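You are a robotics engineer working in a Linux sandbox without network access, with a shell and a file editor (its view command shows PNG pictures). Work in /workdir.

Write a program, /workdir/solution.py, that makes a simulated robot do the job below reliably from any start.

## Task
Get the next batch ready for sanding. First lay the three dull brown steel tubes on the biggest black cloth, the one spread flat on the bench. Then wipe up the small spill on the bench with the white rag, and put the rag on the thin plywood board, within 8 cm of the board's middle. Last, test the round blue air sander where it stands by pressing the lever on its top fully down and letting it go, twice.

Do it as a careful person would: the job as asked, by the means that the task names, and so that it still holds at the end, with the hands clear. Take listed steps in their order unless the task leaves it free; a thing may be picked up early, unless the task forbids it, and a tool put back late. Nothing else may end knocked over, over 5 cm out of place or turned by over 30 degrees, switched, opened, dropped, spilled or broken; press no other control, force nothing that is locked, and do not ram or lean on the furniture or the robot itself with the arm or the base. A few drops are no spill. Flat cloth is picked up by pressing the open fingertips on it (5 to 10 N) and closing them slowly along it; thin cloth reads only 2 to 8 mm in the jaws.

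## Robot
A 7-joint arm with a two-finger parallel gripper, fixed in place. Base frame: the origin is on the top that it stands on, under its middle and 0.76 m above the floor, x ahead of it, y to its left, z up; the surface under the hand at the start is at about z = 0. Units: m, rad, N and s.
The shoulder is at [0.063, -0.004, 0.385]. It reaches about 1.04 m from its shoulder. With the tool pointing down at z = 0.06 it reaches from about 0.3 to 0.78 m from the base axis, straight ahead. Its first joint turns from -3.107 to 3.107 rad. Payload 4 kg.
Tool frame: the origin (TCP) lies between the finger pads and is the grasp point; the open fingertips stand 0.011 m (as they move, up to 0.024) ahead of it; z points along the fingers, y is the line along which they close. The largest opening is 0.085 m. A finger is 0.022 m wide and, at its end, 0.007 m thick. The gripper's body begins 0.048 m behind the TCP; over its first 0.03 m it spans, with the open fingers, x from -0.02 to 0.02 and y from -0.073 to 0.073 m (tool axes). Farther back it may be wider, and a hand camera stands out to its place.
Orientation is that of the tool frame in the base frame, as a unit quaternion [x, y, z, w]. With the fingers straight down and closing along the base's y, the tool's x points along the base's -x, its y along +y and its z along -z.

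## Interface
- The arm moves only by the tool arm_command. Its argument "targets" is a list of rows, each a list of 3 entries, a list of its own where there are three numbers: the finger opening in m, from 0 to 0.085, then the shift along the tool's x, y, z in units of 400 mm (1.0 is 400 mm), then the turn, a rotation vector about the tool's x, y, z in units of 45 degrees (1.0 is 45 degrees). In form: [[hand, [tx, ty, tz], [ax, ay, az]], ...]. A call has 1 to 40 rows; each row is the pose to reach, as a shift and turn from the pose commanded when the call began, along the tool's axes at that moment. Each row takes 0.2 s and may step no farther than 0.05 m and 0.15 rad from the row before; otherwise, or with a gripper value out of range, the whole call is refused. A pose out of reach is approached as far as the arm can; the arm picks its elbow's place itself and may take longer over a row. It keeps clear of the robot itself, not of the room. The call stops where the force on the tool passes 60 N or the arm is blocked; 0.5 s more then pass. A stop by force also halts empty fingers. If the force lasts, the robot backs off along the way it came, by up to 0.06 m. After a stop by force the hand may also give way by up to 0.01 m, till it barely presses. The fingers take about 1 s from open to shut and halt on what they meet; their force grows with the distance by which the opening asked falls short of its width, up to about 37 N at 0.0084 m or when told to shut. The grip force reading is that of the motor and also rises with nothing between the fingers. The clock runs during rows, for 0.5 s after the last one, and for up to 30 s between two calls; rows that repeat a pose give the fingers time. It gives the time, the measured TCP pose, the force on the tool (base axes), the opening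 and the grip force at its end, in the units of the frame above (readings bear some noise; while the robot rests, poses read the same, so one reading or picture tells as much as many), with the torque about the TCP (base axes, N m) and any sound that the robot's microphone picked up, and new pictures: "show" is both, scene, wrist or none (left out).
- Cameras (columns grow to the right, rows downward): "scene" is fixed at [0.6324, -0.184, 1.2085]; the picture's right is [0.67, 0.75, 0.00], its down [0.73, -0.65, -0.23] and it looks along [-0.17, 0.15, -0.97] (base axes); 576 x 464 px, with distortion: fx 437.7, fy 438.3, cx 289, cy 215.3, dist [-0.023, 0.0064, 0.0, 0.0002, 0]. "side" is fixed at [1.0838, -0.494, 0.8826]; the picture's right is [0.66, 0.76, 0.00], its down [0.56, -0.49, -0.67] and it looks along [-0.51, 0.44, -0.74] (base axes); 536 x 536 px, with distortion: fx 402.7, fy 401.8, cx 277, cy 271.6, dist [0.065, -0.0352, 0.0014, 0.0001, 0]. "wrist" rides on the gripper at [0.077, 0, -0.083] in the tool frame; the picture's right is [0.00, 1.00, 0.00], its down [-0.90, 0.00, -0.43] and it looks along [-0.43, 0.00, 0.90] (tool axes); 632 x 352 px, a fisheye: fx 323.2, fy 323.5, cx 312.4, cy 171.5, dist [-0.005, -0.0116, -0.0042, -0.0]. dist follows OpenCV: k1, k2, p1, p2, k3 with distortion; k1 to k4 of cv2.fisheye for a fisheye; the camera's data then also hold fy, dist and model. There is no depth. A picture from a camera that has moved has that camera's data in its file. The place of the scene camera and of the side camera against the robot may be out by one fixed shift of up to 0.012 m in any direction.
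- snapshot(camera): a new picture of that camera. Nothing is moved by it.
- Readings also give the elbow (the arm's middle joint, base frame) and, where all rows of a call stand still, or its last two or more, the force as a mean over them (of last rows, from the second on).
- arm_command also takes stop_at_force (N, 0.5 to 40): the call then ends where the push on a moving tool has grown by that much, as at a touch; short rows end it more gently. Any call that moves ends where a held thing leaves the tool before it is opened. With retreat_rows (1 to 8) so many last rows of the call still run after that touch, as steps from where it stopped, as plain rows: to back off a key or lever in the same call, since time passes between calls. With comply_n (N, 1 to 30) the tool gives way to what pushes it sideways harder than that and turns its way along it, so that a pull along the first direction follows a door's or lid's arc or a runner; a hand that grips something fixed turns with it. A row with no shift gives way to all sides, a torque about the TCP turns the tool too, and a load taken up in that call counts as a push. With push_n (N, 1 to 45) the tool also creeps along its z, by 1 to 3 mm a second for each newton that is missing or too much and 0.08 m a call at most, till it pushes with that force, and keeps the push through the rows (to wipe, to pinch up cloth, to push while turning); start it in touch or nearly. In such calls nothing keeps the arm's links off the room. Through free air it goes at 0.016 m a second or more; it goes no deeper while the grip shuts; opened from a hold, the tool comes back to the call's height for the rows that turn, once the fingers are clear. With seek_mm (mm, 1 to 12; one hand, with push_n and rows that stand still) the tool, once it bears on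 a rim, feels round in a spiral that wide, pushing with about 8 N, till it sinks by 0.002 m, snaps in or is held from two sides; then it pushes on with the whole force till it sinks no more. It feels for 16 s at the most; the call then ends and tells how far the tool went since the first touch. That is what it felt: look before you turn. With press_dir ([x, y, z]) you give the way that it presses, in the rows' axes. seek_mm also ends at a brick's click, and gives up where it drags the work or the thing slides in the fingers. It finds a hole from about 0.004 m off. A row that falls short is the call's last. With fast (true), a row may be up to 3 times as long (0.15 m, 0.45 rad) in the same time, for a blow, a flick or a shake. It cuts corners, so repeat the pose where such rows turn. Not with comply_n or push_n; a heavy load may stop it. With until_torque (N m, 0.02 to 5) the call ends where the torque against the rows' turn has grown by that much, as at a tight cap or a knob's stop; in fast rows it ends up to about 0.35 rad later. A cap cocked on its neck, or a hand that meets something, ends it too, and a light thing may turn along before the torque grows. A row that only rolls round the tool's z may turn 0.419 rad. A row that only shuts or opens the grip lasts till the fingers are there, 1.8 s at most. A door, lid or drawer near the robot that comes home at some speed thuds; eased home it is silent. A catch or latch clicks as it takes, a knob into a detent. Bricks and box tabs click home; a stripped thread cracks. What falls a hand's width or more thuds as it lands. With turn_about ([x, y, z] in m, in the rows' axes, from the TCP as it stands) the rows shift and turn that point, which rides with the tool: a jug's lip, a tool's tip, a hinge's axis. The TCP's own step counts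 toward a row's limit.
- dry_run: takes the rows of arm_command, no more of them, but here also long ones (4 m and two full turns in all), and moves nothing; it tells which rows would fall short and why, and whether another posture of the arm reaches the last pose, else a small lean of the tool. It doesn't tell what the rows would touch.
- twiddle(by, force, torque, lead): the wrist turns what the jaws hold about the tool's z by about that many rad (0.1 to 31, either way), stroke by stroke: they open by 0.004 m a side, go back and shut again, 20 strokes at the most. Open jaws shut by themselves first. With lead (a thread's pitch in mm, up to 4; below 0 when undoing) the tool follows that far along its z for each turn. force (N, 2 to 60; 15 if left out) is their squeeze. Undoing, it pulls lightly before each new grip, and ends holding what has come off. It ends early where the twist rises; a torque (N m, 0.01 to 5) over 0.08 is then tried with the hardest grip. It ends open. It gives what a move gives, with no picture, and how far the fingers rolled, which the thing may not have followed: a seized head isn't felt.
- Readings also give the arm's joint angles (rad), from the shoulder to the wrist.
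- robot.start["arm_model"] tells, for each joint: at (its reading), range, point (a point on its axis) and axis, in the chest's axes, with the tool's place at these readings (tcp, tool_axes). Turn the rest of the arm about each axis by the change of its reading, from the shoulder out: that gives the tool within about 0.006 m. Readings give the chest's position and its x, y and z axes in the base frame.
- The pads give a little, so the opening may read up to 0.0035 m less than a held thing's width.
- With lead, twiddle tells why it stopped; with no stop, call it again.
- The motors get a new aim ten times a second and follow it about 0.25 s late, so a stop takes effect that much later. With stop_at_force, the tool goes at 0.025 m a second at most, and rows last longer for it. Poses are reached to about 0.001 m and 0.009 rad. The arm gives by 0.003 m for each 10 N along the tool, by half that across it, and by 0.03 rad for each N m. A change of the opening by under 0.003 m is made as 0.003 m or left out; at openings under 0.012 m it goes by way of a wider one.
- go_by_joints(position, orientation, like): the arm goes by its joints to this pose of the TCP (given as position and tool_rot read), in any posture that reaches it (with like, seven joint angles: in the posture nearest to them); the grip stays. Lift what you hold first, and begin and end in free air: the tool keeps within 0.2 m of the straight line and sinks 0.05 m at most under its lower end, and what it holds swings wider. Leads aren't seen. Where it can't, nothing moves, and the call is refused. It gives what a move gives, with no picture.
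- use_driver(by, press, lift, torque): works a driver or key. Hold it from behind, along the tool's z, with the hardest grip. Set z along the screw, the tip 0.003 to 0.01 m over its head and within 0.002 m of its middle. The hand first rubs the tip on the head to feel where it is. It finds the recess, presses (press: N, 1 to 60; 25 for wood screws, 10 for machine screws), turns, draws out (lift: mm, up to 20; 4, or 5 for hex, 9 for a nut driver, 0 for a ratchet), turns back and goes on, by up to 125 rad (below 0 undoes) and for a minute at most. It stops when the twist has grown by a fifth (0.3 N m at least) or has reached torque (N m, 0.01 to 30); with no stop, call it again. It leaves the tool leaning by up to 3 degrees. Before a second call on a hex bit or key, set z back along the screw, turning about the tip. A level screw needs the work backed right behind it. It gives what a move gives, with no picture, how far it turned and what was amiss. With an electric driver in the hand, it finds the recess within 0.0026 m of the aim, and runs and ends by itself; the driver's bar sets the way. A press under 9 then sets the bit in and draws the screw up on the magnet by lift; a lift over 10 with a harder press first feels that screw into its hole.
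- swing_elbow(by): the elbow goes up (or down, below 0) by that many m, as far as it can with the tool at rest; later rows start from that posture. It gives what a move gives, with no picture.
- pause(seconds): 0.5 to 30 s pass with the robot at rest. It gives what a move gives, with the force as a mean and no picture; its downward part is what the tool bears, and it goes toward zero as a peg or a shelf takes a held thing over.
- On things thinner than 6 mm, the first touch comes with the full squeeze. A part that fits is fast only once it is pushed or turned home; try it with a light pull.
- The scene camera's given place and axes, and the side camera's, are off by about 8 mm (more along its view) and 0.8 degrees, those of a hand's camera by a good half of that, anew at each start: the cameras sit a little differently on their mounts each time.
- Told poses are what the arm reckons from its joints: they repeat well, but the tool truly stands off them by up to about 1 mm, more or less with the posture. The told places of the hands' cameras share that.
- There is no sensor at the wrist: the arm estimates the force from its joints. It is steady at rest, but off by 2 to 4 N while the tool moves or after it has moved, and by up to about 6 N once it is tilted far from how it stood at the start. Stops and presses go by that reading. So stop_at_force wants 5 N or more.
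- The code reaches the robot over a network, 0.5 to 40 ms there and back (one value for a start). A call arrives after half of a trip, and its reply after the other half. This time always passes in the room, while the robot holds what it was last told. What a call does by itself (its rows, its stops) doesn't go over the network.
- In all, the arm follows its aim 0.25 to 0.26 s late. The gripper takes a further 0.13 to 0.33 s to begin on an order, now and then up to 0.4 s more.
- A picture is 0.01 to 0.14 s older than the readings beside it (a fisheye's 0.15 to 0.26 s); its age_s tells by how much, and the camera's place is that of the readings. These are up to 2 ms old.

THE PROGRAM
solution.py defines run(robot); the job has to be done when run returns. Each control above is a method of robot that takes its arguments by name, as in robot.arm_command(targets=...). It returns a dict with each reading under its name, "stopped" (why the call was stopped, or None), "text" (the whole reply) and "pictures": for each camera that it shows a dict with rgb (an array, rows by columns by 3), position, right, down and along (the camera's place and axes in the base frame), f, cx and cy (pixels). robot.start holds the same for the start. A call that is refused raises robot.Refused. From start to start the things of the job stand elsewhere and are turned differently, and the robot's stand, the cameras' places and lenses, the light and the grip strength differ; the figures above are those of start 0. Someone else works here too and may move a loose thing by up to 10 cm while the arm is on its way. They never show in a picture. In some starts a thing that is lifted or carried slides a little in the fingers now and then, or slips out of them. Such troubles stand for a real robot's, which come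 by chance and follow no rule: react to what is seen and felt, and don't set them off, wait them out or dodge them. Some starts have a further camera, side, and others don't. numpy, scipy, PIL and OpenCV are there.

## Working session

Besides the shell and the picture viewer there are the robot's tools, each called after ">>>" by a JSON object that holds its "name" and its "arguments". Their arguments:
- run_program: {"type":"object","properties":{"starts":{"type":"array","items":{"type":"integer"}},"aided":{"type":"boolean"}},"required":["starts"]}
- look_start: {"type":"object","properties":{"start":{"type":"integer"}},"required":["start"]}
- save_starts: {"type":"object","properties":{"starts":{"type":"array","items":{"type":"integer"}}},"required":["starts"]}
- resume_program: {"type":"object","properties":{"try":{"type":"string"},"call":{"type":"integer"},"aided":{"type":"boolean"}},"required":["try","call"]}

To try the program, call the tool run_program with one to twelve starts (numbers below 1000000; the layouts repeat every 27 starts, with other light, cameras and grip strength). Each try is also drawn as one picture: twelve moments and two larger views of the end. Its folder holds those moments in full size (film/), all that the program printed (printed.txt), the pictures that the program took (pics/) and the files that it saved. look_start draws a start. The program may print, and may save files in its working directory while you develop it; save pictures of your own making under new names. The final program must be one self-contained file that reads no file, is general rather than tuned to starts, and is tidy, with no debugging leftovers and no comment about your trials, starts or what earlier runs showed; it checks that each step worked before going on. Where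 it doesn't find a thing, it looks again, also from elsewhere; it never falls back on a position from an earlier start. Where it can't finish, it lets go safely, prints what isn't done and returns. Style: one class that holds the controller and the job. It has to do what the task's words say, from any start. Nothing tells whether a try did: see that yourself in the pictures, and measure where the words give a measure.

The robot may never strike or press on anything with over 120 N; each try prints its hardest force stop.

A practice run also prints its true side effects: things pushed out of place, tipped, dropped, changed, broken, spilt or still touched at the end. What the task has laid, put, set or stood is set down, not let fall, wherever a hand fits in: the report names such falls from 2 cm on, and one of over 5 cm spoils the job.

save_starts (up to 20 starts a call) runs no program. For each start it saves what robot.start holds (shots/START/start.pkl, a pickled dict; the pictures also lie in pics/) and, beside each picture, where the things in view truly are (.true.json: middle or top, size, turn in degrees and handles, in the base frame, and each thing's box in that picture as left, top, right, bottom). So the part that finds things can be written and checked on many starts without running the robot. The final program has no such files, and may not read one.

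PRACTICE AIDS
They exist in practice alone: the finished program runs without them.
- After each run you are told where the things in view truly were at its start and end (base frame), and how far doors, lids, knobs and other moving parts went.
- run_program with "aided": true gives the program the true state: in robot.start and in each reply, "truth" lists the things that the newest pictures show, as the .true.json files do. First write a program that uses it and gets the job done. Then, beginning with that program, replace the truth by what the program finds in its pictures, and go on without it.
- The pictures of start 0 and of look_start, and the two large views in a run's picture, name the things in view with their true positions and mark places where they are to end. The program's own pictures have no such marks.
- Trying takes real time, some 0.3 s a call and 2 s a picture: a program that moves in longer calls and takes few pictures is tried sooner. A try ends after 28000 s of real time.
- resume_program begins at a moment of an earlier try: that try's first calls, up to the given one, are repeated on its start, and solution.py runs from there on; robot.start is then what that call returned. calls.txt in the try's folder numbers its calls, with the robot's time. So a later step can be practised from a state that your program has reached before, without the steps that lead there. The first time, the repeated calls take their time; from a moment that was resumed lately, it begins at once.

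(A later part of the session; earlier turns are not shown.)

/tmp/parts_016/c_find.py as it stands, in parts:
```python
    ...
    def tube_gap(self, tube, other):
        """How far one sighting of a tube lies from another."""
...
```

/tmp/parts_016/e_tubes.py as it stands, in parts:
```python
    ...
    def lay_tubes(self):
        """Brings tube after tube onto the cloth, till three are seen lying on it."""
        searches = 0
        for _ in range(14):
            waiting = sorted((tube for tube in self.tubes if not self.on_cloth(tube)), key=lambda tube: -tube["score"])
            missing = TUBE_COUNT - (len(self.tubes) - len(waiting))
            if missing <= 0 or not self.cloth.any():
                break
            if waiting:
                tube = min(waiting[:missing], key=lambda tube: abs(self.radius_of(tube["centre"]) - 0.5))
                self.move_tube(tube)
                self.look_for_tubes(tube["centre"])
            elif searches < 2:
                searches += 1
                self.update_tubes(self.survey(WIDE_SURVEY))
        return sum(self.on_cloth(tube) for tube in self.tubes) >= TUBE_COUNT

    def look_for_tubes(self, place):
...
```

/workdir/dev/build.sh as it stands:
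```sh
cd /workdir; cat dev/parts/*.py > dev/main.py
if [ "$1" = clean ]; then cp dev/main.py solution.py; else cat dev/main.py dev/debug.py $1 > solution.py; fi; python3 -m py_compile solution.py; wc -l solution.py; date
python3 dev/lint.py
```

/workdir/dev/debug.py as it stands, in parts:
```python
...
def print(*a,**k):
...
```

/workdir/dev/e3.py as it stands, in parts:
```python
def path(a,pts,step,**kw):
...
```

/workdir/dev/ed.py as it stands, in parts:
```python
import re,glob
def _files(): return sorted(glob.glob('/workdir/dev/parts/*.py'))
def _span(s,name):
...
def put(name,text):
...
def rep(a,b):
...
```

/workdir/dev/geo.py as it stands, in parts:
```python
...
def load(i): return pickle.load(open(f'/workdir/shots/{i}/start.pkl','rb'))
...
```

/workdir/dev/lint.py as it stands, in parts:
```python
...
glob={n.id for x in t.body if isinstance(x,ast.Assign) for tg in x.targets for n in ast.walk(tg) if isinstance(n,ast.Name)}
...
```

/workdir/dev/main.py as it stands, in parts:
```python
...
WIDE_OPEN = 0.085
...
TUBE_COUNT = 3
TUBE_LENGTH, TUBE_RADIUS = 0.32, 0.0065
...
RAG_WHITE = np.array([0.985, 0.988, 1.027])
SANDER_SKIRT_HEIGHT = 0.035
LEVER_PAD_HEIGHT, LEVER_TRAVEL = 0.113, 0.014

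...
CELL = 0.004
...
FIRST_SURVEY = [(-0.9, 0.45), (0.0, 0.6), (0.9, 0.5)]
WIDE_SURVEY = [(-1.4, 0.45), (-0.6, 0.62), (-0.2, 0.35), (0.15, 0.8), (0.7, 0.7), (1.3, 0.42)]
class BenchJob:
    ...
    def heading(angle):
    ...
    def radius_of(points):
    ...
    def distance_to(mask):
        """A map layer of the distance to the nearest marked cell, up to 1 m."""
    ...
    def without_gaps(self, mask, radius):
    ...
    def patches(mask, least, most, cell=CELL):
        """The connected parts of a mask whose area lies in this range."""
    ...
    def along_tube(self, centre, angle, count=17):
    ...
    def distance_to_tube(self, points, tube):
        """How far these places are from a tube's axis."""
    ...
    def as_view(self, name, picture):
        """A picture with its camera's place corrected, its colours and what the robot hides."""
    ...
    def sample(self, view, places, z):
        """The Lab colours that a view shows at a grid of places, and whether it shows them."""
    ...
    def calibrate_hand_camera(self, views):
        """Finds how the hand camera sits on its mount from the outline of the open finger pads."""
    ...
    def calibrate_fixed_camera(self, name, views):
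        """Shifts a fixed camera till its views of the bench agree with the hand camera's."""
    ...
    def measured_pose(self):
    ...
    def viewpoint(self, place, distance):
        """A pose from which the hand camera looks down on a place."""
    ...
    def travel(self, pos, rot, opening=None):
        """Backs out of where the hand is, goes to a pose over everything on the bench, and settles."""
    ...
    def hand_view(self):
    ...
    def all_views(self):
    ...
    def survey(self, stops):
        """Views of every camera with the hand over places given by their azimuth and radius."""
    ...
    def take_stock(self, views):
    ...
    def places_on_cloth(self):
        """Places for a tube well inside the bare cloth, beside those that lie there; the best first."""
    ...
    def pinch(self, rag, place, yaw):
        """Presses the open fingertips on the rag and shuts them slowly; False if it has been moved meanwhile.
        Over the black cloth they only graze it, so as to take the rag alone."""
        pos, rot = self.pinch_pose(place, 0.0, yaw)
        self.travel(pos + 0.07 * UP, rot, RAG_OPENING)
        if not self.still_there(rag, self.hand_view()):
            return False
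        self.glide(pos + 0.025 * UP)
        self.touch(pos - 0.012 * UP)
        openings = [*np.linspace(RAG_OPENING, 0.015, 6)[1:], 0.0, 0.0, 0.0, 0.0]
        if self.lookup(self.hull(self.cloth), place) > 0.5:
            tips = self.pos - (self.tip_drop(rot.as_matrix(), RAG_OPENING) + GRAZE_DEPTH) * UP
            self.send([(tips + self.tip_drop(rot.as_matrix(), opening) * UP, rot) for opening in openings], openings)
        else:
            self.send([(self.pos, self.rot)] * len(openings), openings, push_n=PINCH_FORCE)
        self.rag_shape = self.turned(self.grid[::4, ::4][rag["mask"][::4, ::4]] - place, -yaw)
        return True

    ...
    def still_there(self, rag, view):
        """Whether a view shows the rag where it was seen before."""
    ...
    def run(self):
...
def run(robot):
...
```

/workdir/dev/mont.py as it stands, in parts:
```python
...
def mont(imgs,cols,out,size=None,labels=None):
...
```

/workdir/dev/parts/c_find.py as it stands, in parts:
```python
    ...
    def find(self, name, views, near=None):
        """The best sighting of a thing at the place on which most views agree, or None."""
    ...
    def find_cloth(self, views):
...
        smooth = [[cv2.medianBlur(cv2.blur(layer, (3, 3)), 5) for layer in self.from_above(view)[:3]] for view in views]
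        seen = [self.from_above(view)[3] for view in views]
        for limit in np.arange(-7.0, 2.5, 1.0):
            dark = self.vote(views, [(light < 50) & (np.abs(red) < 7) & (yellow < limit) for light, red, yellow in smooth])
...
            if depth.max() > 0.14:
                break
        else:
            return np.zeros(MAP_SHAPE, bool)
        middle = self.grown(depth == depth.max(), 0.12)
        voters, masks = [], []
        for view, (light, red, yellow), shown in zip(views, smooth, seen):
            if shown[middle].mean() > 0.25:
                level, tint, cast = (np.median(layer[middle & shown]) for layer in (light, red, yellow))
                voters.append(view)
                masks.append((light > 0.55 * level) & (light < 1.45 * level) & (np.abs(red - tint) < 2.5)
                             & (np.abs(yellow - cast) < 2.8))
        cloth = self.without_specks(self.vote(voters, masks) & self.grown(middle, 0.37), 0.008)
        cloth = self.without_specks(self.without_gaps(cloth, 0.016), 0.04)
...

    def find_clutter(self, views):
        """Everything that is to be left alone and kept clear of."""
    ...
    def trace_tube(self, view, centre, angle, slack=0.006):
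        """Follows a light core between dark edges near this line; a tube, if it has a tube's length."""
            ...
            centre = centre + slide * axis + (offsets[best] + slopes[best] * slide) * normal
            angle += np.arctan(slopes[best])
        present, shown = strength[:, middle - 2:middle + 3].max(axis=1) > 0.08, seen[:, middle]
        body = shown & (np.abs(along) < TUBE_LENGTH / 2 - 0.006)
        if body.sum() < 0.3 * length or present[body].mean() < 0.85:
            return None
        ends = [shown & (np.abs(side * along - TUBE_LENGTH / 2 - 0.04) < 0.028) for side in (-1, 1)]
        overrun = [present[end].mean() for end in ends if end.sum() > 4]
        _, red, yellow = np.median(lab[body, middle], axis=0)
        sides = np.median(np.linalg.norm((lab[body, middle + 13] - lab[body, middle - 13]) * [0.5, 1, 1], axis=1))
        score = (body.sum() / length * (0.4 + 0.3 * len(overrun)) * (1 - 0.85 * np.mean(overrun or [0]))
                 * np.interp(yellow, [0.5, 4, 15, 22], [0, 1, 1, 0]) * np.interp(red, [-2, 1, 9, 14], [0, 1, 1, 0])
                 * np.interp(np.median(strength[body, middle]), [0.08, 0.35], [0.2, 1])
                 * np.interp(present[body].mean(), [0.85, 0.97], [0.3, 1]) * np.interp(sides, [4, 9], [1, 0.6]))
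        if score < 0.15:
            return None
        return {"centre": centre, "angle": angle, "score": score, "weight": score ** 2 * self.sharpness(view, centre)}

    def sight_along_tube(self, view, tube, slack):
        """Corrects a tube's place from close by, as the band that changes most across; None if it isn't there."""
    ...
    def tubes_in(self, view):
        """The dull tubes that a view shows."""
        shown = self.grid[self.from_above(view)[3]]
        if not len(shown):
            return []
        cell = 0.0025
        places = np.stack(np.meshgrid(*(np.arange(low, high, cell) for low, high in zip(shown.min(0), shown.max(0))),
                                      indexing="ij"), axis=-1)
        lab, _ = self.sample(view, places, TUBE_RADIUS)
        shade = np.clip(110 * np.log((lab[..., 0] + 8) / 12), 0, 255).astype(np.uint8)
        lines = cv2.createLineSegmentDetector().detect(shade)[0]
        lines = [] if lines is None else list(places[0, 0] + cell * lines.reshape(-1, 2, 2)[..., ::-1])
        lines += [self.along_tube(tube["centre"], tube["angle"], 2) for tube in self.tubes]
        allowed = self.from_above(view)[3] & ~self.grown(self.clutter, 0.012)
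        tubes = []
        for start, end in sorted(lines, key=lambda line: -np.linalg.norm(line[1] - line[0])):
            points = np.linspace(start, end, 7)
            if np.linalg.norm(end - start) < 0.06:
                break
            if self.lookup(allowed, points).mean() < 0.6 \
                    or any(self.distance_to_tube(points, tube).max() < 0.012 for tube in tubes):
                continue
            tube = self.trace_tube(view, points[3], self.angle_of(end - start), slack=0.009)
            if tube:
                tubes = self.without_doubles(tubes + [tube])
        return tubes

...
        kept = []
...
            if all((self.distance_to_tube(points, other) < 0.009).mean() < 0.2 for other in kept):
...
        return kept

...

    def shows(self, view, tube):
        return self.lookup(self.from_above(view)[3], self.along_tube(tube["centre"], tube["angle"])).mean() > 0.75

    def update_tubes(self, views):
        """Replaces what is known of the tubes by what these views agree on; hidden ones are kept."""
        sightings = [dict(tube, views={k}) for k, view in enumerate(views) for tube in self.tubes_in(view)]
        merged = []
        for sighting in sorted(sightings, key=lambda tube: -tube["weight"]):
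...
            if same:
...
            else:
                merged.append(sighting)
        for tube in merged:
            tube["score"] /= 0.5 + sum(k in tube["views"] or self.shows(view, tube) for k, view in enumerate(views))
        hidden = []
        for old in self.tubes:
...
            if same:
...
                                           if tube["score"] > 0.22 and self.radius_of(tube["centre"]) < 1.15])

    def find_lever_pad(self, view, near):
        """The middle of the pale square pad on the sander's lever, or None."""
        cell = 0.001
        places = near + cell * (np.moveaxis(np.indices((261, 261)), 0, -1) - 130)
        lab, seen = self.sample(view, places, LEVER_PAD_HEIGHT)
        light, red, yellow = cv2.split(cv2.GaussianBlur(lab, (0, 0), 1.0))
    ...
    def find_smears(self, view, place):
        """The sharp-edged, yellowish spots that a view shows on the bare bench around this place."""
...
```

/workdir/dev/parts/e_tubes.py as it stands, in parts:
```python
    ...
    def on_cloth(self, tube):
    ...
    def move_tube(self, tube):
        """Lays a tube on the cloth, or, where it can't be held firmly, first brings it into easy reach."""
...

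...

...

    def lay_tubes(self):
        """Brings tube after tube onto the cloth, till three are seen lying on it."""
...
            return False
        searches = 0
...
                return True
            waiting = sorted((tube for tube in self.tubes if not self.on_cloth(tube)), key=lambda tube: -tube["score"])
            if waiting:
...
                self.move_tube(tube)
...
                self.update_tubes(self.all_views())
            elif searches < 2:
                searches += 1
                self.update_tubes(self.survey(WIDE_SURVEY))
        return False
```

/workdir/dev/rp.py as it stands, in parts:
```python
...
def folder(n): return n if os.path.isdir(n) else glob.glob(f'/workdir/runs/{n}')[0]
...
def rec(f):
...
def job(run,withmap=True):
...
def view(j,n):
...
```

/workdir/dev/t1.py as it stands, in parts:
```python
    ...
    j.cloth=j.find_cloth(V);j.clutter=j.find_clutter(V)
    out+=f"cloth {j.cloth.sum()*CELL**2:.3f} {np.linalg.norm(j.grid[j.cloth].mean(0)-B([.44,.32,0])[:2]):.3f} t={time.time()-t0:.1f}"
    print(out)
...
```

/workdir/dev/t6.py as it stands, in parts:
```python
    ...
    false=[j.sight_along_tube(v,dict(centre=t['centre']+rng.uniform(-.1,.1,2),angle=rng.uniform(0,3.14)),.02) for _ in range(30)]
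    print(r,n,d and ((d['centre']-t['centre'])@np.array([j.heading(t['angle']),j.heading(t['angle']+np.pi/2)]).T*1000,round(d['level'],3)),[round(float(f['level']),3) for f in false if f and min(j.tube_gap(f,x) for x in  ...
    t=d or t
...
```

```bash
cd /workdir/dev; cat > /tmp/e.py <<'E'
import sys; sys.path.insert(0,'/workdir/dev')
from ed import *
rep('''        """The broadest stretch of even blue-black on the bench; no cells if there is none."""
''','''        """The broadest stretch of even blue-black within reach; no cells if there is none."""
        within_reach = ndimage.binary_erosion(self.radius_of(self.grid) < 0.95)
''')
rep("depth = self.distance_to(~self.without_gaps(dark, 0.016))","depth = self.distance_to(~(self.without_gaps(dark, 0.016) & within_reach))")
rep("        return max(self.patches(cloth, 0.0, 9.0), key=lambda patch: patch[middle].sum(), default=cloth)",
    "        return max(self.patches(cloth, 0.05, 9.0), key=lambda patch: patch[middle].sum(), default=np.zeros_like(cloth))")
rep('''            if tube and all(self.tube_gap(tube, other) > 0.008 for other in tubes):
                tubes.append(tube)
        return tubes
''','''            if tube:
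                tubes = self.without_doubles(tubes + [tube], 0.009)
        return tubes

    def without_doubles(self, tubes, gap):
        """Of sightings that run into one another, as two solid tubes can't, only the best."""
        kept = []
        for tube in sorted(tubes, key=lambda tube: -tube["score"]):
            points = self.along_tube(tube["centre"], tube["angle"])
            if all((self.distance_to_tube(points, other) < gap).mean() < 0.2 for other in kept):
                kept.append(tube)
        return kept
''')
put('update_tubes','''
    def update_tubes(self, views):
        """Replaces what is known of the tubes by what these views agree on; hidden ones are kept."""
        sightings = [dict(tube, views={k}) for k, view in enumerate(views) for tube in self.tubes_in(view)]
        merged = []
        for sighting in sorted(sightings, key=lambda tube: -tube["weight"]):
            same = self.same_tube(sighting, [tube for tube in merged if not tube["views"] & sighting["views"]])
            if same:
                same["views"] |= sighting["views"]
                same["score"] += sighting["score"]
            else:
                merged.append(sighting)
        for tube in merged:
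            tube["score"] /= 0.5 + sum(k in tube["views"] or self.shows(view, tube) for k, view in enumerate(views))
        hidden = []
        for old in self.tubes:
            same = self.same_tube(old, merged)
            if same:
                same["score"] = max(same["score"], old["score"])
            elif not any(self.shows(view, old) for view in views):
                hidden.append(old)
        self.tubes = self.without_doubles([tube for tube in merged + hidden
                                           if tube["score"] > 0.22 and self.radius_of(tube["centre"]) < 1.15], 0.009)
''')
rep('''    def shows(self, view, tube):
''','''    def same_tube(self, sighting, tubes):
        """The one of these tubes that a sighting is of, or None."""
        points = self.along_tube(sighting["centre"], sighting["angle"])
        gaps = [np.median(self.distance_to_tube(points, tube)) for tube in tubes]
        return tubes[np.argmin(gaps)] if min(gaps, default=1.0) < 0.025 else None

    def shows(self, view, tube):
''')
put('tube_gap','')
rep("self.without_doubles(tubes + [tube], 0.009)","self.without_doubles(tubes + [tube])")
rep('''< 1.15], 0.009)''','''< 1.15])''')
rep("def without_doubles(self, tubes, gap):","def without_doubles(self, tubes):")
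rep("(self.distance_to_tube(points, other) < gap).mean()","(self.distance_to_tube(points, other) < 0.009).mean()")
put('lay_tubes','''
    def tubes_missing(self):
        return TUBE_COUNT - sum(self.on_cloth(tube) for tube in self.tubes)

    def cloth_is_loaded(self):
        """Counts the tubes on the cloth afresh, in a single picture from above it."""
        laid = [tube["centre"] for tube in self.tubes if self.on_cloth(tube)]
        self.travel(*self.viewpoint(np.mean(laid, axis=0), 0.48), WIDE_OPEN)
        seen = [tube for tube in self.tubes_in(self.hand_view()) if self.on_cloth(tube)]
        self.tubes = seen + [tube for tube in self.tubes if not self.on_cloth(tube)]
        if len(seen) < TUBE_COUNT:
            self.update_tubes(self.survey(FIRST_SURVEY))
        return self.tubes_missing() <= 0

    def lay_tubes(self):
        """Brings tube after tube onto the cloth, till three are seen lying on it."""
        if not self.cloth.any():
            return False
        searches = 0
        for _ in range(15):
            if self.tubes_missing() <= 0 and self.cloth_is_loaded():
                return True
            waiting = sorted((tube for tube in self.tubes if not self.on_cloth(tube)), key=lambda tube: -tube["score"])
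            if waiting:
                tube = min(waiting[:self.tubes_missing()], key=lambda tube: abs(self.radius_of(tube["centre"]) - 0.5))
                self.move_tube(tube)
                self.travel(*self.viewpoint(tube["centre"], 0.45), WIDE_OPEN)
                self.update_tubes(self.all_views())
            elif searches < 2:
                searches += 1
                self.update_tubes(self.survey(WIDE_SURVEY))
        return False
''')
put('look_for_tubes','')
rep('''                self.look_for_tubes(self.grid[self.cloth].mean(axis=0))
''','')
E
python3 /tmp/e.py && bash build.sh; grep -n "tube_gap\|look_for_tubes" parts/*; tail -5 parts/e_tubes.py | cat -A | cut -c1-80
```

```text
1498 solution.py
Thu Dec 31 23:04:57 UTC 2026
UNDEFINED run {'refusal'}

            elif searches < 2:$
                searches += 1$
                self.update_tubes(self.survey(WIDE_SURVEY))$
        return False$
$
```

```bash
cd /workdir/dev; cat > t23.py <<'E'
from rp import *
from multiprocessing import Pool
# replay of the stock-taking and every later look for tubes: number known / number on cloth (wrist alone on cloth)
def one(run):
    j=job(run); old=j.cloth.copy(); j.tubes=[]; N=[]
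    V=[view(j,n) for n in j.R if n<=13]; V=[v for v in V if 'survey' in v['by']]
    j.cloth=j.find_cloth(V); j.clutter=j.find_clutter(V); j.update_tubes(V)
    s=f"{run[-11:]} cloth {old.sum()*CELL**2:.2f}->{j.cloth.sum()*CELL**2:.2f} pl {len(j.places_on_cloth())} {len(j.tubes)}"
    for n in j.R:
        d=pickle.load(open(j.R[n][0],'rb'))
        if 'look_for_tubes' in d['by'] or d['by'][:2]==['all_views','lay_tubes']: N.append(n)
    for k in range(0,len(N),3):
        V=[view(j,n) for n in N[k:k+3]]; j.update_tubes(V)
        w=[t for v in V if v['name']=='wrist' for t in j.tubes_in(v) if j.on_cloth(t)] if k>=len(N)-6 else []
        s+=f" {len(j.tubes)}/{3-j.tubes_missing()}"+(f"({len(w)}:{min(t['score'] for t in w):.1f})" if w else '')
    return s
if __name__=='__main__':
    with Pool(2) as p: print('\n'.join(p.map(one,sorted(glob.glob('/workdir/runs/'+sys.argv[1])))))
E
time python3 t23.py '01[367]_*'
```

```text
013_start49 cloth 0.22->0.22 pl 2866 3 3/1 3/2 3/3(3:0.9) 3/3(3:0.9)
013_start56 cloth 0.22->0.22 pl 2781 3 3/0 3/0 3/1 3/2 3/3(3:0.2) 3/3(3:0.2)
013_start57 cloth 0.22->0.22 pl 2868 3 3/1 3/2 3/2 3/2 3/3(3:0.6) 3/3(3:0.9)
013_start58 cloth 0.21->0.21 pl 2732 3 3/1 3/2 3/3(3:0.5) 3/3(3:0.6)
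013_start59 cloth 0.22->0.22 pl 2808 3 3/1 3/2 3/3(3:0.9) 3/3(3:0.5)
013_start60 cloth 0.21->0.21 pl 2768 3 3/1 3/2 3/2 3/3(3:0.6) 3/3(3:0.6)
013_start61 cloth 0.21->0.21 pl 2828 3 3/1 3/2 3/3(3:0.9) 3/3(3:0.9)
013_start62 cloth 0.22->0.22 pl 2812 3 3/1 3/2 3/2 3/3(3:0.8) 3/3(3:0.6)
013_start63 cloth 0.22->0.22 pl 2965 3 3/1 3/2 3/2 3/2 3/3(3:0.8) 3/3(3:0.9)
013_start64 cloth 0.22->0.22 pl 3065 3 3/1 3/2 3/3(3:0.9) 3/3(3:0.9)
013_start65 cloth 0.22->0.22 pl 2940 3 3/1 3/2 3/3(3:0.9) 3/3(3:0.8)
013_start66 cloth 0.21->0.21 pl 2357 3 3/1 3/2 3/3(3:0.6) 3/3(3:0.9)
start200604 cloth 0.23->0.23 pl 3093 3 3/1 3/2 3/3(3:0.9) 3/3(3:0.9)
start277823 cloth 0.21->0.21 pl 2522 3 3/1 3/2 3/3(3:0.8) 3/3(3:0.6)
start436588 cloth 0.22->0.22 pl 2944 3 3/1 3/2 3/3(3:0.9) 3/3(3:0.6)
start440955 cloth 0.23->0.23 pl 2726 3 3/1 3/2 3/2 3/3(3:0.9) 3/3(3:0.8)
start452263 cloth 0.22->0.22 pl 2781 3 3/1 3/2 3/2 3/3(3:0.9) 3/3(3:0.6)
_start51586 cloth 0.22->0.22 pl 2710 3 3/1 3/2 3/2 3/3(3:0.8) 3/3(3:0.8)
start634676 cloth 0.23->0.23 pl 3060 3 3/1 3/2 3/3(3:0.8) 3/3(3:0.9)
start658148 cloth 0.22->0.22 pl 2929 3 3/1 3/1 3/2 3/2 3/3(3:0.8) 3/3(3:0.9)
start824192 cloth 0.22->0.22 pl 2398 3 3/1 3/2 3/3(3:0.5) 3/3(3:0.7)
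start830274 cloth 0.22->0.22 pl 2989 3 3/1 3/2 3/3(3:0.9) 3/3(3:0.6)
_start92035 cloth 0.22->0.22 pl 2808 3 3/1 3/2 3/3(3:0.6) 3/3(3:1.0)
start938157 cloth 0.22->0.22 pl 2787 3 3/1 3/2 3/3(3:0.9) 3/3(3:0.9)
start125992 cloth 0.22->0.22 pl 2920 3 3/1 3/2 3/3(3:0.3) 3/3(3:0.2)
start134756 cloth 0.22->0.22 pl 2833 3 3/1 3/2 3/2 3/2 3/2(2:0.3)
017_start15 cloth 0.22->0.22 pl 2808 3 4/1 3/2 3/3(3:0.5) 3/3(3:0.8)
start203742 cloth 0.22->0.22 pl 3002 3 3/1 3/2 3/2 3/2 3/3(3:0.8) 3/3(3:0.9)
start206291 cloth 0.22->0.22 pl 3025 3 3/1 3/2 3/3(3:0.6) 3/3(3:0.8)
start235306 cloth 0.22->0.22 pl 2713 3 3/1 3/2 3/2 3/2 3/3(3:0.2) 3/3(1:0.2)
start243735 cloth 0.22->0.22 pl 2872 3 3/1 3/2 3/2 3/3(3:0.5) 3/3(3:0.8)
start289798 cloth 0.22->0.22 pl 2768 3 3/1 3/2 3/3(3:0.6) 3/3(3:0.6)
start318603 cloth 0.21->0.21 pl 2563 3 3/1 3/2 3/2 3/3(3:0.9) 3/3(3:0.6)
start610879 cloth 0.22->0.22 pl 2782 3 3/1 3/2 3/3(3:0.9) 3/3(3:0.7)
start670682 cloth 0.22->0.22 pl 2705 3 3/1 3/2 3/3(3:1.0) 3/3(3:1.0)
start760882 cloth 0.02->0.22 pl 2924 3 3/0 3/0 3/0 3/0 3/0 3/0 3/0 3/0 3/0 3/0 3/0 3/0 3/0 3/0
real	4m43.867s
user	8m53.616s
sys	0m7.978s
```

```bash
cd /workdir/dev; cat > t24.py <<'E'
from rp import *
T=[];labs=[]
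for run in sys.argv[1:]:
    j=job(run); N=[]
    for n in j.R:
        d=pickle.load(open(j.R[n][0],'rb'))
        if 'look_for_tubes' in d['by'] and j.R[n][1]=='wrist': N.append(n)
    log=open(folder(run)+'/log.txt').read(); last=eval(re.findall(r'update_tubes  (\[.*\])',log)[-1])
    v=view(j,N[-1])
    for x,y,a,_ in last:
        t=j.sight_along_tube(v,dict(centre=np.array([x,y]),angle=np.radians(a)),0.016)
        if not t: print('none'); continue
        along,across=np.arange(-0.15,0.15,0.002),np.arange(-0.012,0.0121,0.002)
        lab,seen=j.sample(v,t['centre']+along[:,None,None]*j.heading(t['angle'])+across[:,None]*j.heading(t['angle']+np.pi/2),TUBE_RADIUS)
        m=np.median(lab,axis=0); r=j.trace_tube(v,t['centre'],t['angle'])
        print(run,seen.mean().round(2),'L',m[:,0].round().astype(int),'a',m[4:9,1].round(1),'b',m[4:9,2].round(1),r and round(r['score'],2))
    T.append(v['rgb'][...,::-1]); labs.append(run); print(j.camera_gain['wrist'])
mont(T,2,'/workdir/view/a.jpg',labels=labs)
E
python3 t24.py 017_start235306 017_start125992 013_start56 017_start670682
```

```text
017_start235306 1.0 L [ 36  35  34  47  88 100  90  59  43  33  27  27  28] a [ 2.  -1.6  1.5  3.8  3.9] b [6.7 4.6 6.3 6.8 5.7] None
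017_start235306 1.0 L [ 34  34  33  52  93 100  83  52  39  30  26  27  28] a [ 0.8 -1.7  3.5  5.   4.7] b [6.9 5.  7.7 8.2 6.7] None
017_start235306 1.0 L [ 40  38  36  53  94 100  85  54  41  33  26  26  27] a [ 0.3 -1.6  2.6  4.3  4.1] b [5.9 4.7 7.1 7.3 6.8] None
[1.033 1.005 0.966]
017_start125992 1.0 L [25 24 22 30 71 93 70 40 28 19 17 18 18] a [ 1.6 -0.8  2.6  4.   3.4] b [5.4 4.4 6.2 7.5 6.2] 0.43
017_start125992 1.0 L [18 17 15 20 28 44 77 94 65 27 25 27 27] a [ 3.4  3.7  1.9 -1.4  1.8] b [6.6 7.3 5.5 3.4 4.3] 0.4
017_start125992 1.0 L [18 18 16 18 26 36 61 91 79 36 22 24 25] a [3.9 4.6 3.8 0.  1.3] b [6.9 8.7 7.9 5.3 5.7] 0.64
[0.944 1.013 1.047]
013_start56 1.0 L [23 22 21 23 30 42 70 97 83 38 24 26 27] a [ 3.4  4.1  3.2 -0.8  0.8] b [5.7 7.6 8.1 6.8 8. ] 0.4
013_start56 1.0 L [23 22 21 22 30 44 73 98 83 37 24 27 28] a [ 4.2  5.   3.5 -1.5  1.1] b [6.9 8.9 9.  6.8 8.4] 0.16
013_start56 1.0 L [ 23  22  20  23  31  46  80 100  77  32  27  30  30] a [ 3.7  4.   1.9 -1.4  0.9] b [6.6 7.5 7.3 4.  6.3] 0.32
[0.997 1.013 0.99 ]
017_start670682 1.0 L [15 15 15 18 25 37 60 81 60 27 19 20 21] a [3.6 4.  3.3 2.  2.3] b [6.6 7.5 8.1 8.5 7.4] 0.96
017_start670682 1.0 L [16 15 15 19 26 37 60 81 60 28 20 22 23] a [2.8 3.3 2.8 1.7 1.9] b [5.9 6.5 6.9 7.3 6. ] 0.96
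017_start670682 1.0 L [15 15 15 18 25 38 62 81 59 25 17 18 19] a [2.8 3.1 2.7 1.6 1.8] b [5.3 6.4 6.8 7.5 6.7] 0.96
[1.    1.007 0.993]
```

View /workdir/view/a.jpg

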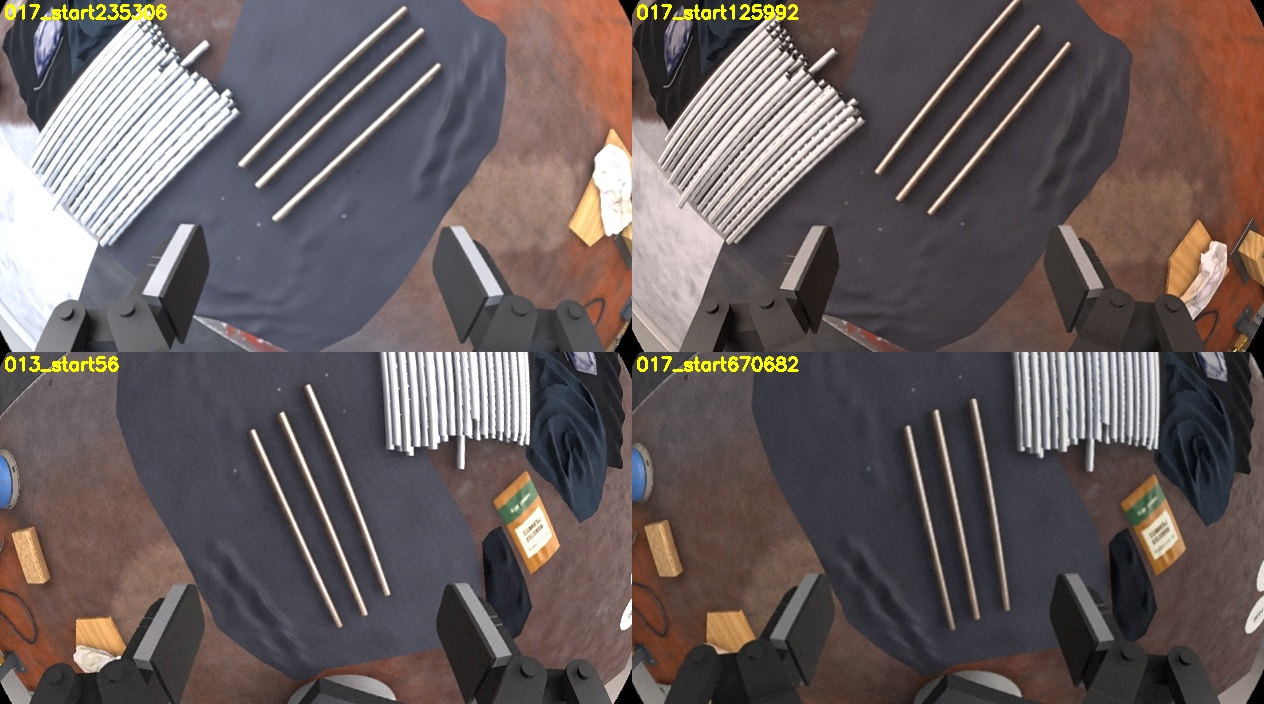

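```bash
cd /workdir/dev; cat > /tmp/e.py <<'E'
import sys; sys.path.insert(0,'/workdir/dev')
from ed import *
rep('''        _, red, yellow = np.median(lab[body, middle], axis=0)
''','''        flank = np.median(lab[body, middle:middle + 7], axis=0)
        _, red, yellow = flank[np.argmax(flank[:, 0] < GLARE)]
''')
rep('''SANDER_SKIRT_HEIGHT = 0.035
''','''GLARE = 85.0
SANDER_SKIRT_HEIGHT = 0.035
''')
E
python3 /tmp/e.py && bash build.sh; cat > t25.py <<'E'
from rp import *
from multiprocessing import Pool
import zlib
cv2.setNumThreads(1)
N=np.linalg.norm
# every detector on recorded pictures that are made brighter or darker, tinted, blurred and grainy
def one(a):
    run,seed=a; ref=job(run); j=job(run,False); rng=np.random.default_rng([seed,zlib.crc32(run.encode())]); bad=[]
    P={c:(np.exp(rng.uniform(-.2,.2))*(1+rng.uniform(-.03,.03,3)),rng.uniform(.1,.7),rng.uniform(0,3)) for c in j.camera_gain}
    def V(n):
        f,cam=j.R[n]; d=rec(f); g,b,s=P[cam]; im=cv2.GaussianBlur(d['pic']['rgb'].astype(np.float32),(0,0),b)*g
        d['pic']['rgb']=np.clip(im+rng.normal(0,s,im.shape[:2])[...,None],0,255).astype(np.uint8)
        j.reading=d['reading']; j.rag_shape=d['rag']; j.pos,j.rot=j.measured_pose(); v=j.as_view(cam,d['pic']); v['by']=d['by']; return v
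    side=seed%2==0
    if not side: del j.camera_shift['side'],j.camera_gain['side']
    W=[V(n) for n in j.R if n<=13 and j.R[n][1] in j.camera_gain]; W=[v for v in W if 'survey' in v['by']]
    j.calibrate_hand_camera([v for v in W if v['name']=='wrist'])
    for c in j.camera_shift.keys()-{'wrist'}: j.calibrate_fixed_camera(c,W)
    j.take_stock(W)
    for c in j.camera_shift:
        if N(j.camera_shift[c]-ref.camera_shift[c])>(0.002 if c=='wrist' else 0.012): bad.append(f'shift {c} {j.camera_shift[c]-ref.camera_shift[c]}')
    for k,t in ref.things.items():
        if k not in j.things or N(j.things[k]['centre']-t['centre'])>0.03: bad.append(f"survey {k} {j.things.get(k,{}).get('centre')}")
    if not 0.19<j.cloth.sum()*CELL**2<0.25: bad.append(f'cloth {j.cloth.sum()*CELL**2:.3f}')
    top=sorted(j.tubes,key=lambda t:-t['score'])
    if len(top)!=3 or any(min(N(t['centre']-r['centre']) for r in ref.tubes)>0.025 for t in top): bad.append('tubes '+str([(*t['centre'].round(2).tolist(),round(float(t['score']),2)) for t in top]))
    for k,t in ref.things.items(): j.things.setdefault(k,t)
    n=None; cache={}; rag=None
    for line in open(run+'/log.txt'):
        m=re.match(r'#(\d+) look (\S+)',line)
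        if m: n,by=int(m.group(1)),m.group(2); cache={}
        if re.match(r'#\d+ rub<',line): j.wiped=[0]
        def v():
            if n not in cache: cache[n]=V(n)
            return cache[n]
        if m and ('look_past_rag<wipe' in by or 'hand_view<check_work' in by) and j.wiped:
            w=j.find_smears(v(),ref.things['spill']['centre'])
            if len(w): bad.append(f'smear {n} {len(w)}')
        m=re.match(r'   > (\w+) (\w*) (.*)',line)
        if not m or not n or n<=13 or not by.startswith('hand_view'): continue
        f,name,r=m.groups()
        if f=='sight_along_tube' and r!='None':
            r=eval(r); t=j.sight_along_tube(v(),dict(centre=r['centre']+rng.uniform(-.003,.003,2),angle=r['angle']),0.009)
            e=None if t is None else (t['centre']-r['centre'])@j.heading(r['angle']+np.pi/2)
            if e is None or abs(e)>0.003: bad.append(f'sight {n} {e}')
        elif f=='find' and r!='None':
            r=eval(r); t=j.find(name,[v()],near=np.array(r['centre'])); rag=t
            if t is None or N(t['centre']-r['centre'])>0.02: bad.append(f"find {name} {n} {t and (t['centre']-r['centre'],round(t['area'],3),r['area'])}")
        elif f=='still_there' and rag:
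            if not j.still_there(rag,v()): bad.append(f'still {n}')
        elif f=='find_lever_pad' and r!='None':
            r=np.array(eval(r)); t=j.find_lever_pad(v(),r+0.005)
            if t is None or N(t-r)>0.004: bad.append(f'pad {n} {None if t is None else t-r}')
    return f"{run[-11:]} s{seed} "+' '.join(f'{c[:2]}{P[c][0].mean():.2f}' for c in P)+' '+'; '.join(bad) if bad else None
if __name__=='__main__':
    jobs=[(r,int(s)) for s in sys.argv[2:] for r in sorted(glob.glob('/workdir/runs/'+sys.argv[1]))]
    with Pool(2) as p:
        for r in p.imap(one,jobs):
            if r: print(r,flush=True)
    print('of',len(jobs))
E
time timeout 560 python3 t25.py '01[67]_*' 0 1
```

```text
1500 solution.py
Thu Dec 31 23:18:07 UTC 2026
UNDEFINED run {'refusal'}

_start51586 s0 sc1.21 wr0.84 si1.03 smear 101 7; smear 120 6
_start92035 s0 sc1.06 wr0.89 si0.89 find rag 70 (array([ 0.043, -0.044]), np.float64(0.041), 0.0587); still 72; find rag 76 (array([ 0.038, -0.037]), np.float64(0.041), 0.0555); still 78; still 82; find sander 120 (array([ 0.017, -0.02 ]), np.float64(0.003), 0.0081)
_start51586 s1 sc1.01 wr1.17 si0.95 smear 101 10; smear 120 13
_start92035 s1 sc1.07 wr1.00 si1.09 find rag 70 (array([ 0.042, -0.046]), np.float64(0.04), 0.0587); find rag 76 (array([ 0.038, -0.037]), np.float64(0.041), 0.0555); still 78; still 82
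start610879 s1 sc0.94 wr1.21 si1.04 find spill 56 None
of 48
real	2m42.456s
user	5m7.761s
sys	0m8.663s
```

```bash
cd /workdir/dev; time timeout 570 python3 t25.py '01[2367]_*' 2 3 5 | grep -v "51586\|92035" | sed 's/np.float64//g' | cut -c1-250
```

```text
012_start44 s2 sc1.04 wr0.95 si0.83 pad 113 [-0.001  0.004]
012_start45 s2 sc0.86 wr1.16 si1.16 survey sander [ 0.313 -0.221]; pad 127 [-0.001  0.004]
012_start47 s2 sc0.96 wr0.87 si1.08 survey sander [ 0.52  -0.218]; find sander 115 (array([-0.01, -0.02]), (0.006), 0.003); pad 118 [-0.003  0.003]
012_start48 s2 sc0.90 wr1.13 si1.15 find rag 99 (array([0.005, 0.027]), (0.037), 0.0269)
012_start50 s2 sc0.85 wr0.94 si0.94 smear 130 89; find rag 161 (array([ 0.01 , -0.022]), (0.021), 0.0143)
012_start51 s2 sc0.92 wr1.01 si0.85 smear 87 50
012_start55 s2 sc1.09 wr0.94 si1.12 pad 152 [-0.     0.005]
013_start57 s2 sc0.89 wr1.09 si0.87 survey sander [ 0.202 -0.269]; find sander 140 (array([-0.013, -0.015]), (0.004), 0.0017)
013_start59 s2 sc0.98 wr1.11 si0.98 find rag 103 (array([ 0.005, -0.065]), (0.032), 0.0124); find rag 129 (array([0.005, 0.06 ]), (0.034), 0.0129); find rag 134 (array([0.005, 0.061]), (0.034), 0.0122); find rag 155 (array([ 0.053, -0.017]), (0.026),
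013_start60 s2 sc1.07 wr0.94 si1.09 find rag 111 (array([-0.005,  0.049]), (0.035), 0.0163)
013_start63 s2 sc0.94 wr1.17 si0.89 find rag 131 (array([0.02 , 0.032]), (0.029), 0.0156); find sander 142 (array([-0.014, -0.015]), (0.005), 0.002)
start938157 s2 sc1.13 wr0.84 si1.04 find sander 114 (array([0.031, 0.013]), (0.002), 0.0064)
start610879 s2 sc0.96 wr1.17 si0.95 find spill 56 None
start670682 s2 sc0.81 wr0.88 si0.99 find sander 111 (array([ 0.029, -0.018]), (0.002), 0.0083)
012_start44 s3 sc1.20 wr1.11 si1.00 find sander 110 (array([-0.013, -0.018]), (0.005), 0.0022); pad 113 [-0.001  0.004]
012_start45 s3 sc1.21 wr0.96 si0.86 pad 127 [-0.001  0.004]
012_start47 s3 sc0.96 wr1.10 si1.04 survey sander [ 0.52  -0.218]; find sander 115 (array([-0.009, -0.019]), (0.006), 0.003); pad 118 [-0.003  0.003]
012_start48 s3 sc1.01 wr1.00 si0.87 find rag 99 (array([0.005, 0.027]), (0.037), 0.0269)
012_start49 s3 sc0.87 wr1.01 si1.16 tubes [(0.42, 0.04, 0.6), (0.42, -0.04, 0.53)]
012_start50 s3 sc0.93 wr1.21 si0.96 smear 130 102; find rag 161 (array([ 0.01 , -0.024]), (0.023), 0.0143)
012_start51 s3 sc0.96 wr1.09 si1.00 tubes [(0.59, -0.07, 0.42), (0.53, -0.02, 0.3)]; smear 87 53
012_start55 s3 sc0.88 wr1.04 si1.16 pad 152 [-0.001  0.005]
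013_start49 s3 sc1.15 wr1.03 si0.86 tubes [(0.41, 0.04, 0.6), (0.42, -0.04, 0.51)]
013_start57 s3 sc1.01 wr1.11 si1.10 survey sander [ 0.202 -0.27 ]
013_start59 s3 sc1.21 wr0.86 si0.97 find rag 103 (array([ 0.004, -0.064]), (0.032), 0.0124); find rag 129 (array([0.005, 0.06 ]), (0.034), 0.0129); find rag 134 (array([0.006, 0.061]), (0.034), 0.0122); find rag 155 (array([ 0.053, -0.016]), (0.026),
013_start60 s3 sc0.99 wr0.94 si1.05 tubes [(0.85, 0.2, 0.68), (0.78, -0.09, 0.67), (0.53, -0.02, 0.63), (0.45, -1.04, 0.23)]; find rag 111 (array([-0.005,  0.049]), (0.035), 0.0163)
013_start63 s3 sc0.97 wr1.16 si1.19 find rag 131 (array([0.02 , 0.031]), (0.029), 0.0156)
013_start64 s3 sc0.90 wr1.11 si1.19 survey sander [ 0.255 -0.272]
start235306 s3 sc1.03 wr1.15 si1.02 find rag 127 (array([-0.021,  0.009]), (0.028), 0.0237)
012_start44 s5 sc0.94 wr0.92 si0.85 pad 113 [-0.001  0.004]
012_start45 s5 sc0.96 wr1.20 si0.88 survey sander [ 0.292 -0.221]; pad 127 [-0.001  0.004]
012_start47 s5 sc1.05 wr0.99 si0.86 survey sander [ 0.52  -0.218]; find sander 115 (array([-0.009, -0.019]), (0.006), 0.003); pad 118 [-0.004  0.003]
012_start48 s5 sc1.14 wr0.90 si1.19 find rag 99 (array([0.005, 0.027]), (0.037), 0.0269)
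012_start49 s5 sc0.90 wr1.03 si1.08 tubes [(0.41, 0.04, 0.6), (0.42, -0.04, 0.53)]
012_start50 s5 sc0.88 wr0.97 si1.09 smear 130 90; find rag 161 (array([ 0.01 , -0.022]), (0.021), 0.0143)
012_start51 s5 sc0.87 wr1.13 si0.88 smear 87 54
012_start55 s5 sc0.86 wr1.14 si0.84 pad 152 [-0.001  0.005]
013_start49 s5 sc1.01 wr1.13 si1.04 tubes [(0.41, 0.04, 0.6), (0.42, -0.04, 0.51)]
013_start57 s5 sc0.95 wr1.14 si0.90 survey sander [ 0.202 -0.27 ]
013_start59 s5 sc0.93 wr1.09 si0.85 find rag 103 (array([ 0.005, -0.065]), (0.032), 0.0124); find rag 129 (array([0.005, 0.06 ]), (0.034), 0.0129); find rag 134 (array([0.005, 0.061]), (0.034), 0.0122); find rag 155 (array([ 0.053, -0.017]), (0.026),
013_start60 s5 sc0.92 wr0.82 si1.11 find rag 111 (array([-0.005,  0.05 ]), (0.035), 0.0163)
013_start63 s5 sc0.97 wr1.09 si1.12 find rag 131 (array([0.02 , 0.031]), (0.029), 0.0156); find sander 142 (array([-0.013, -0.016]), (0.004), 0.002)
017_start15 s5 sc1.07 wr0.84 si1.11 survey sander [ 0.188 -0.237]
of 144
real	8m8.157s
user	15m32.675s
sys	0m26.059s
```

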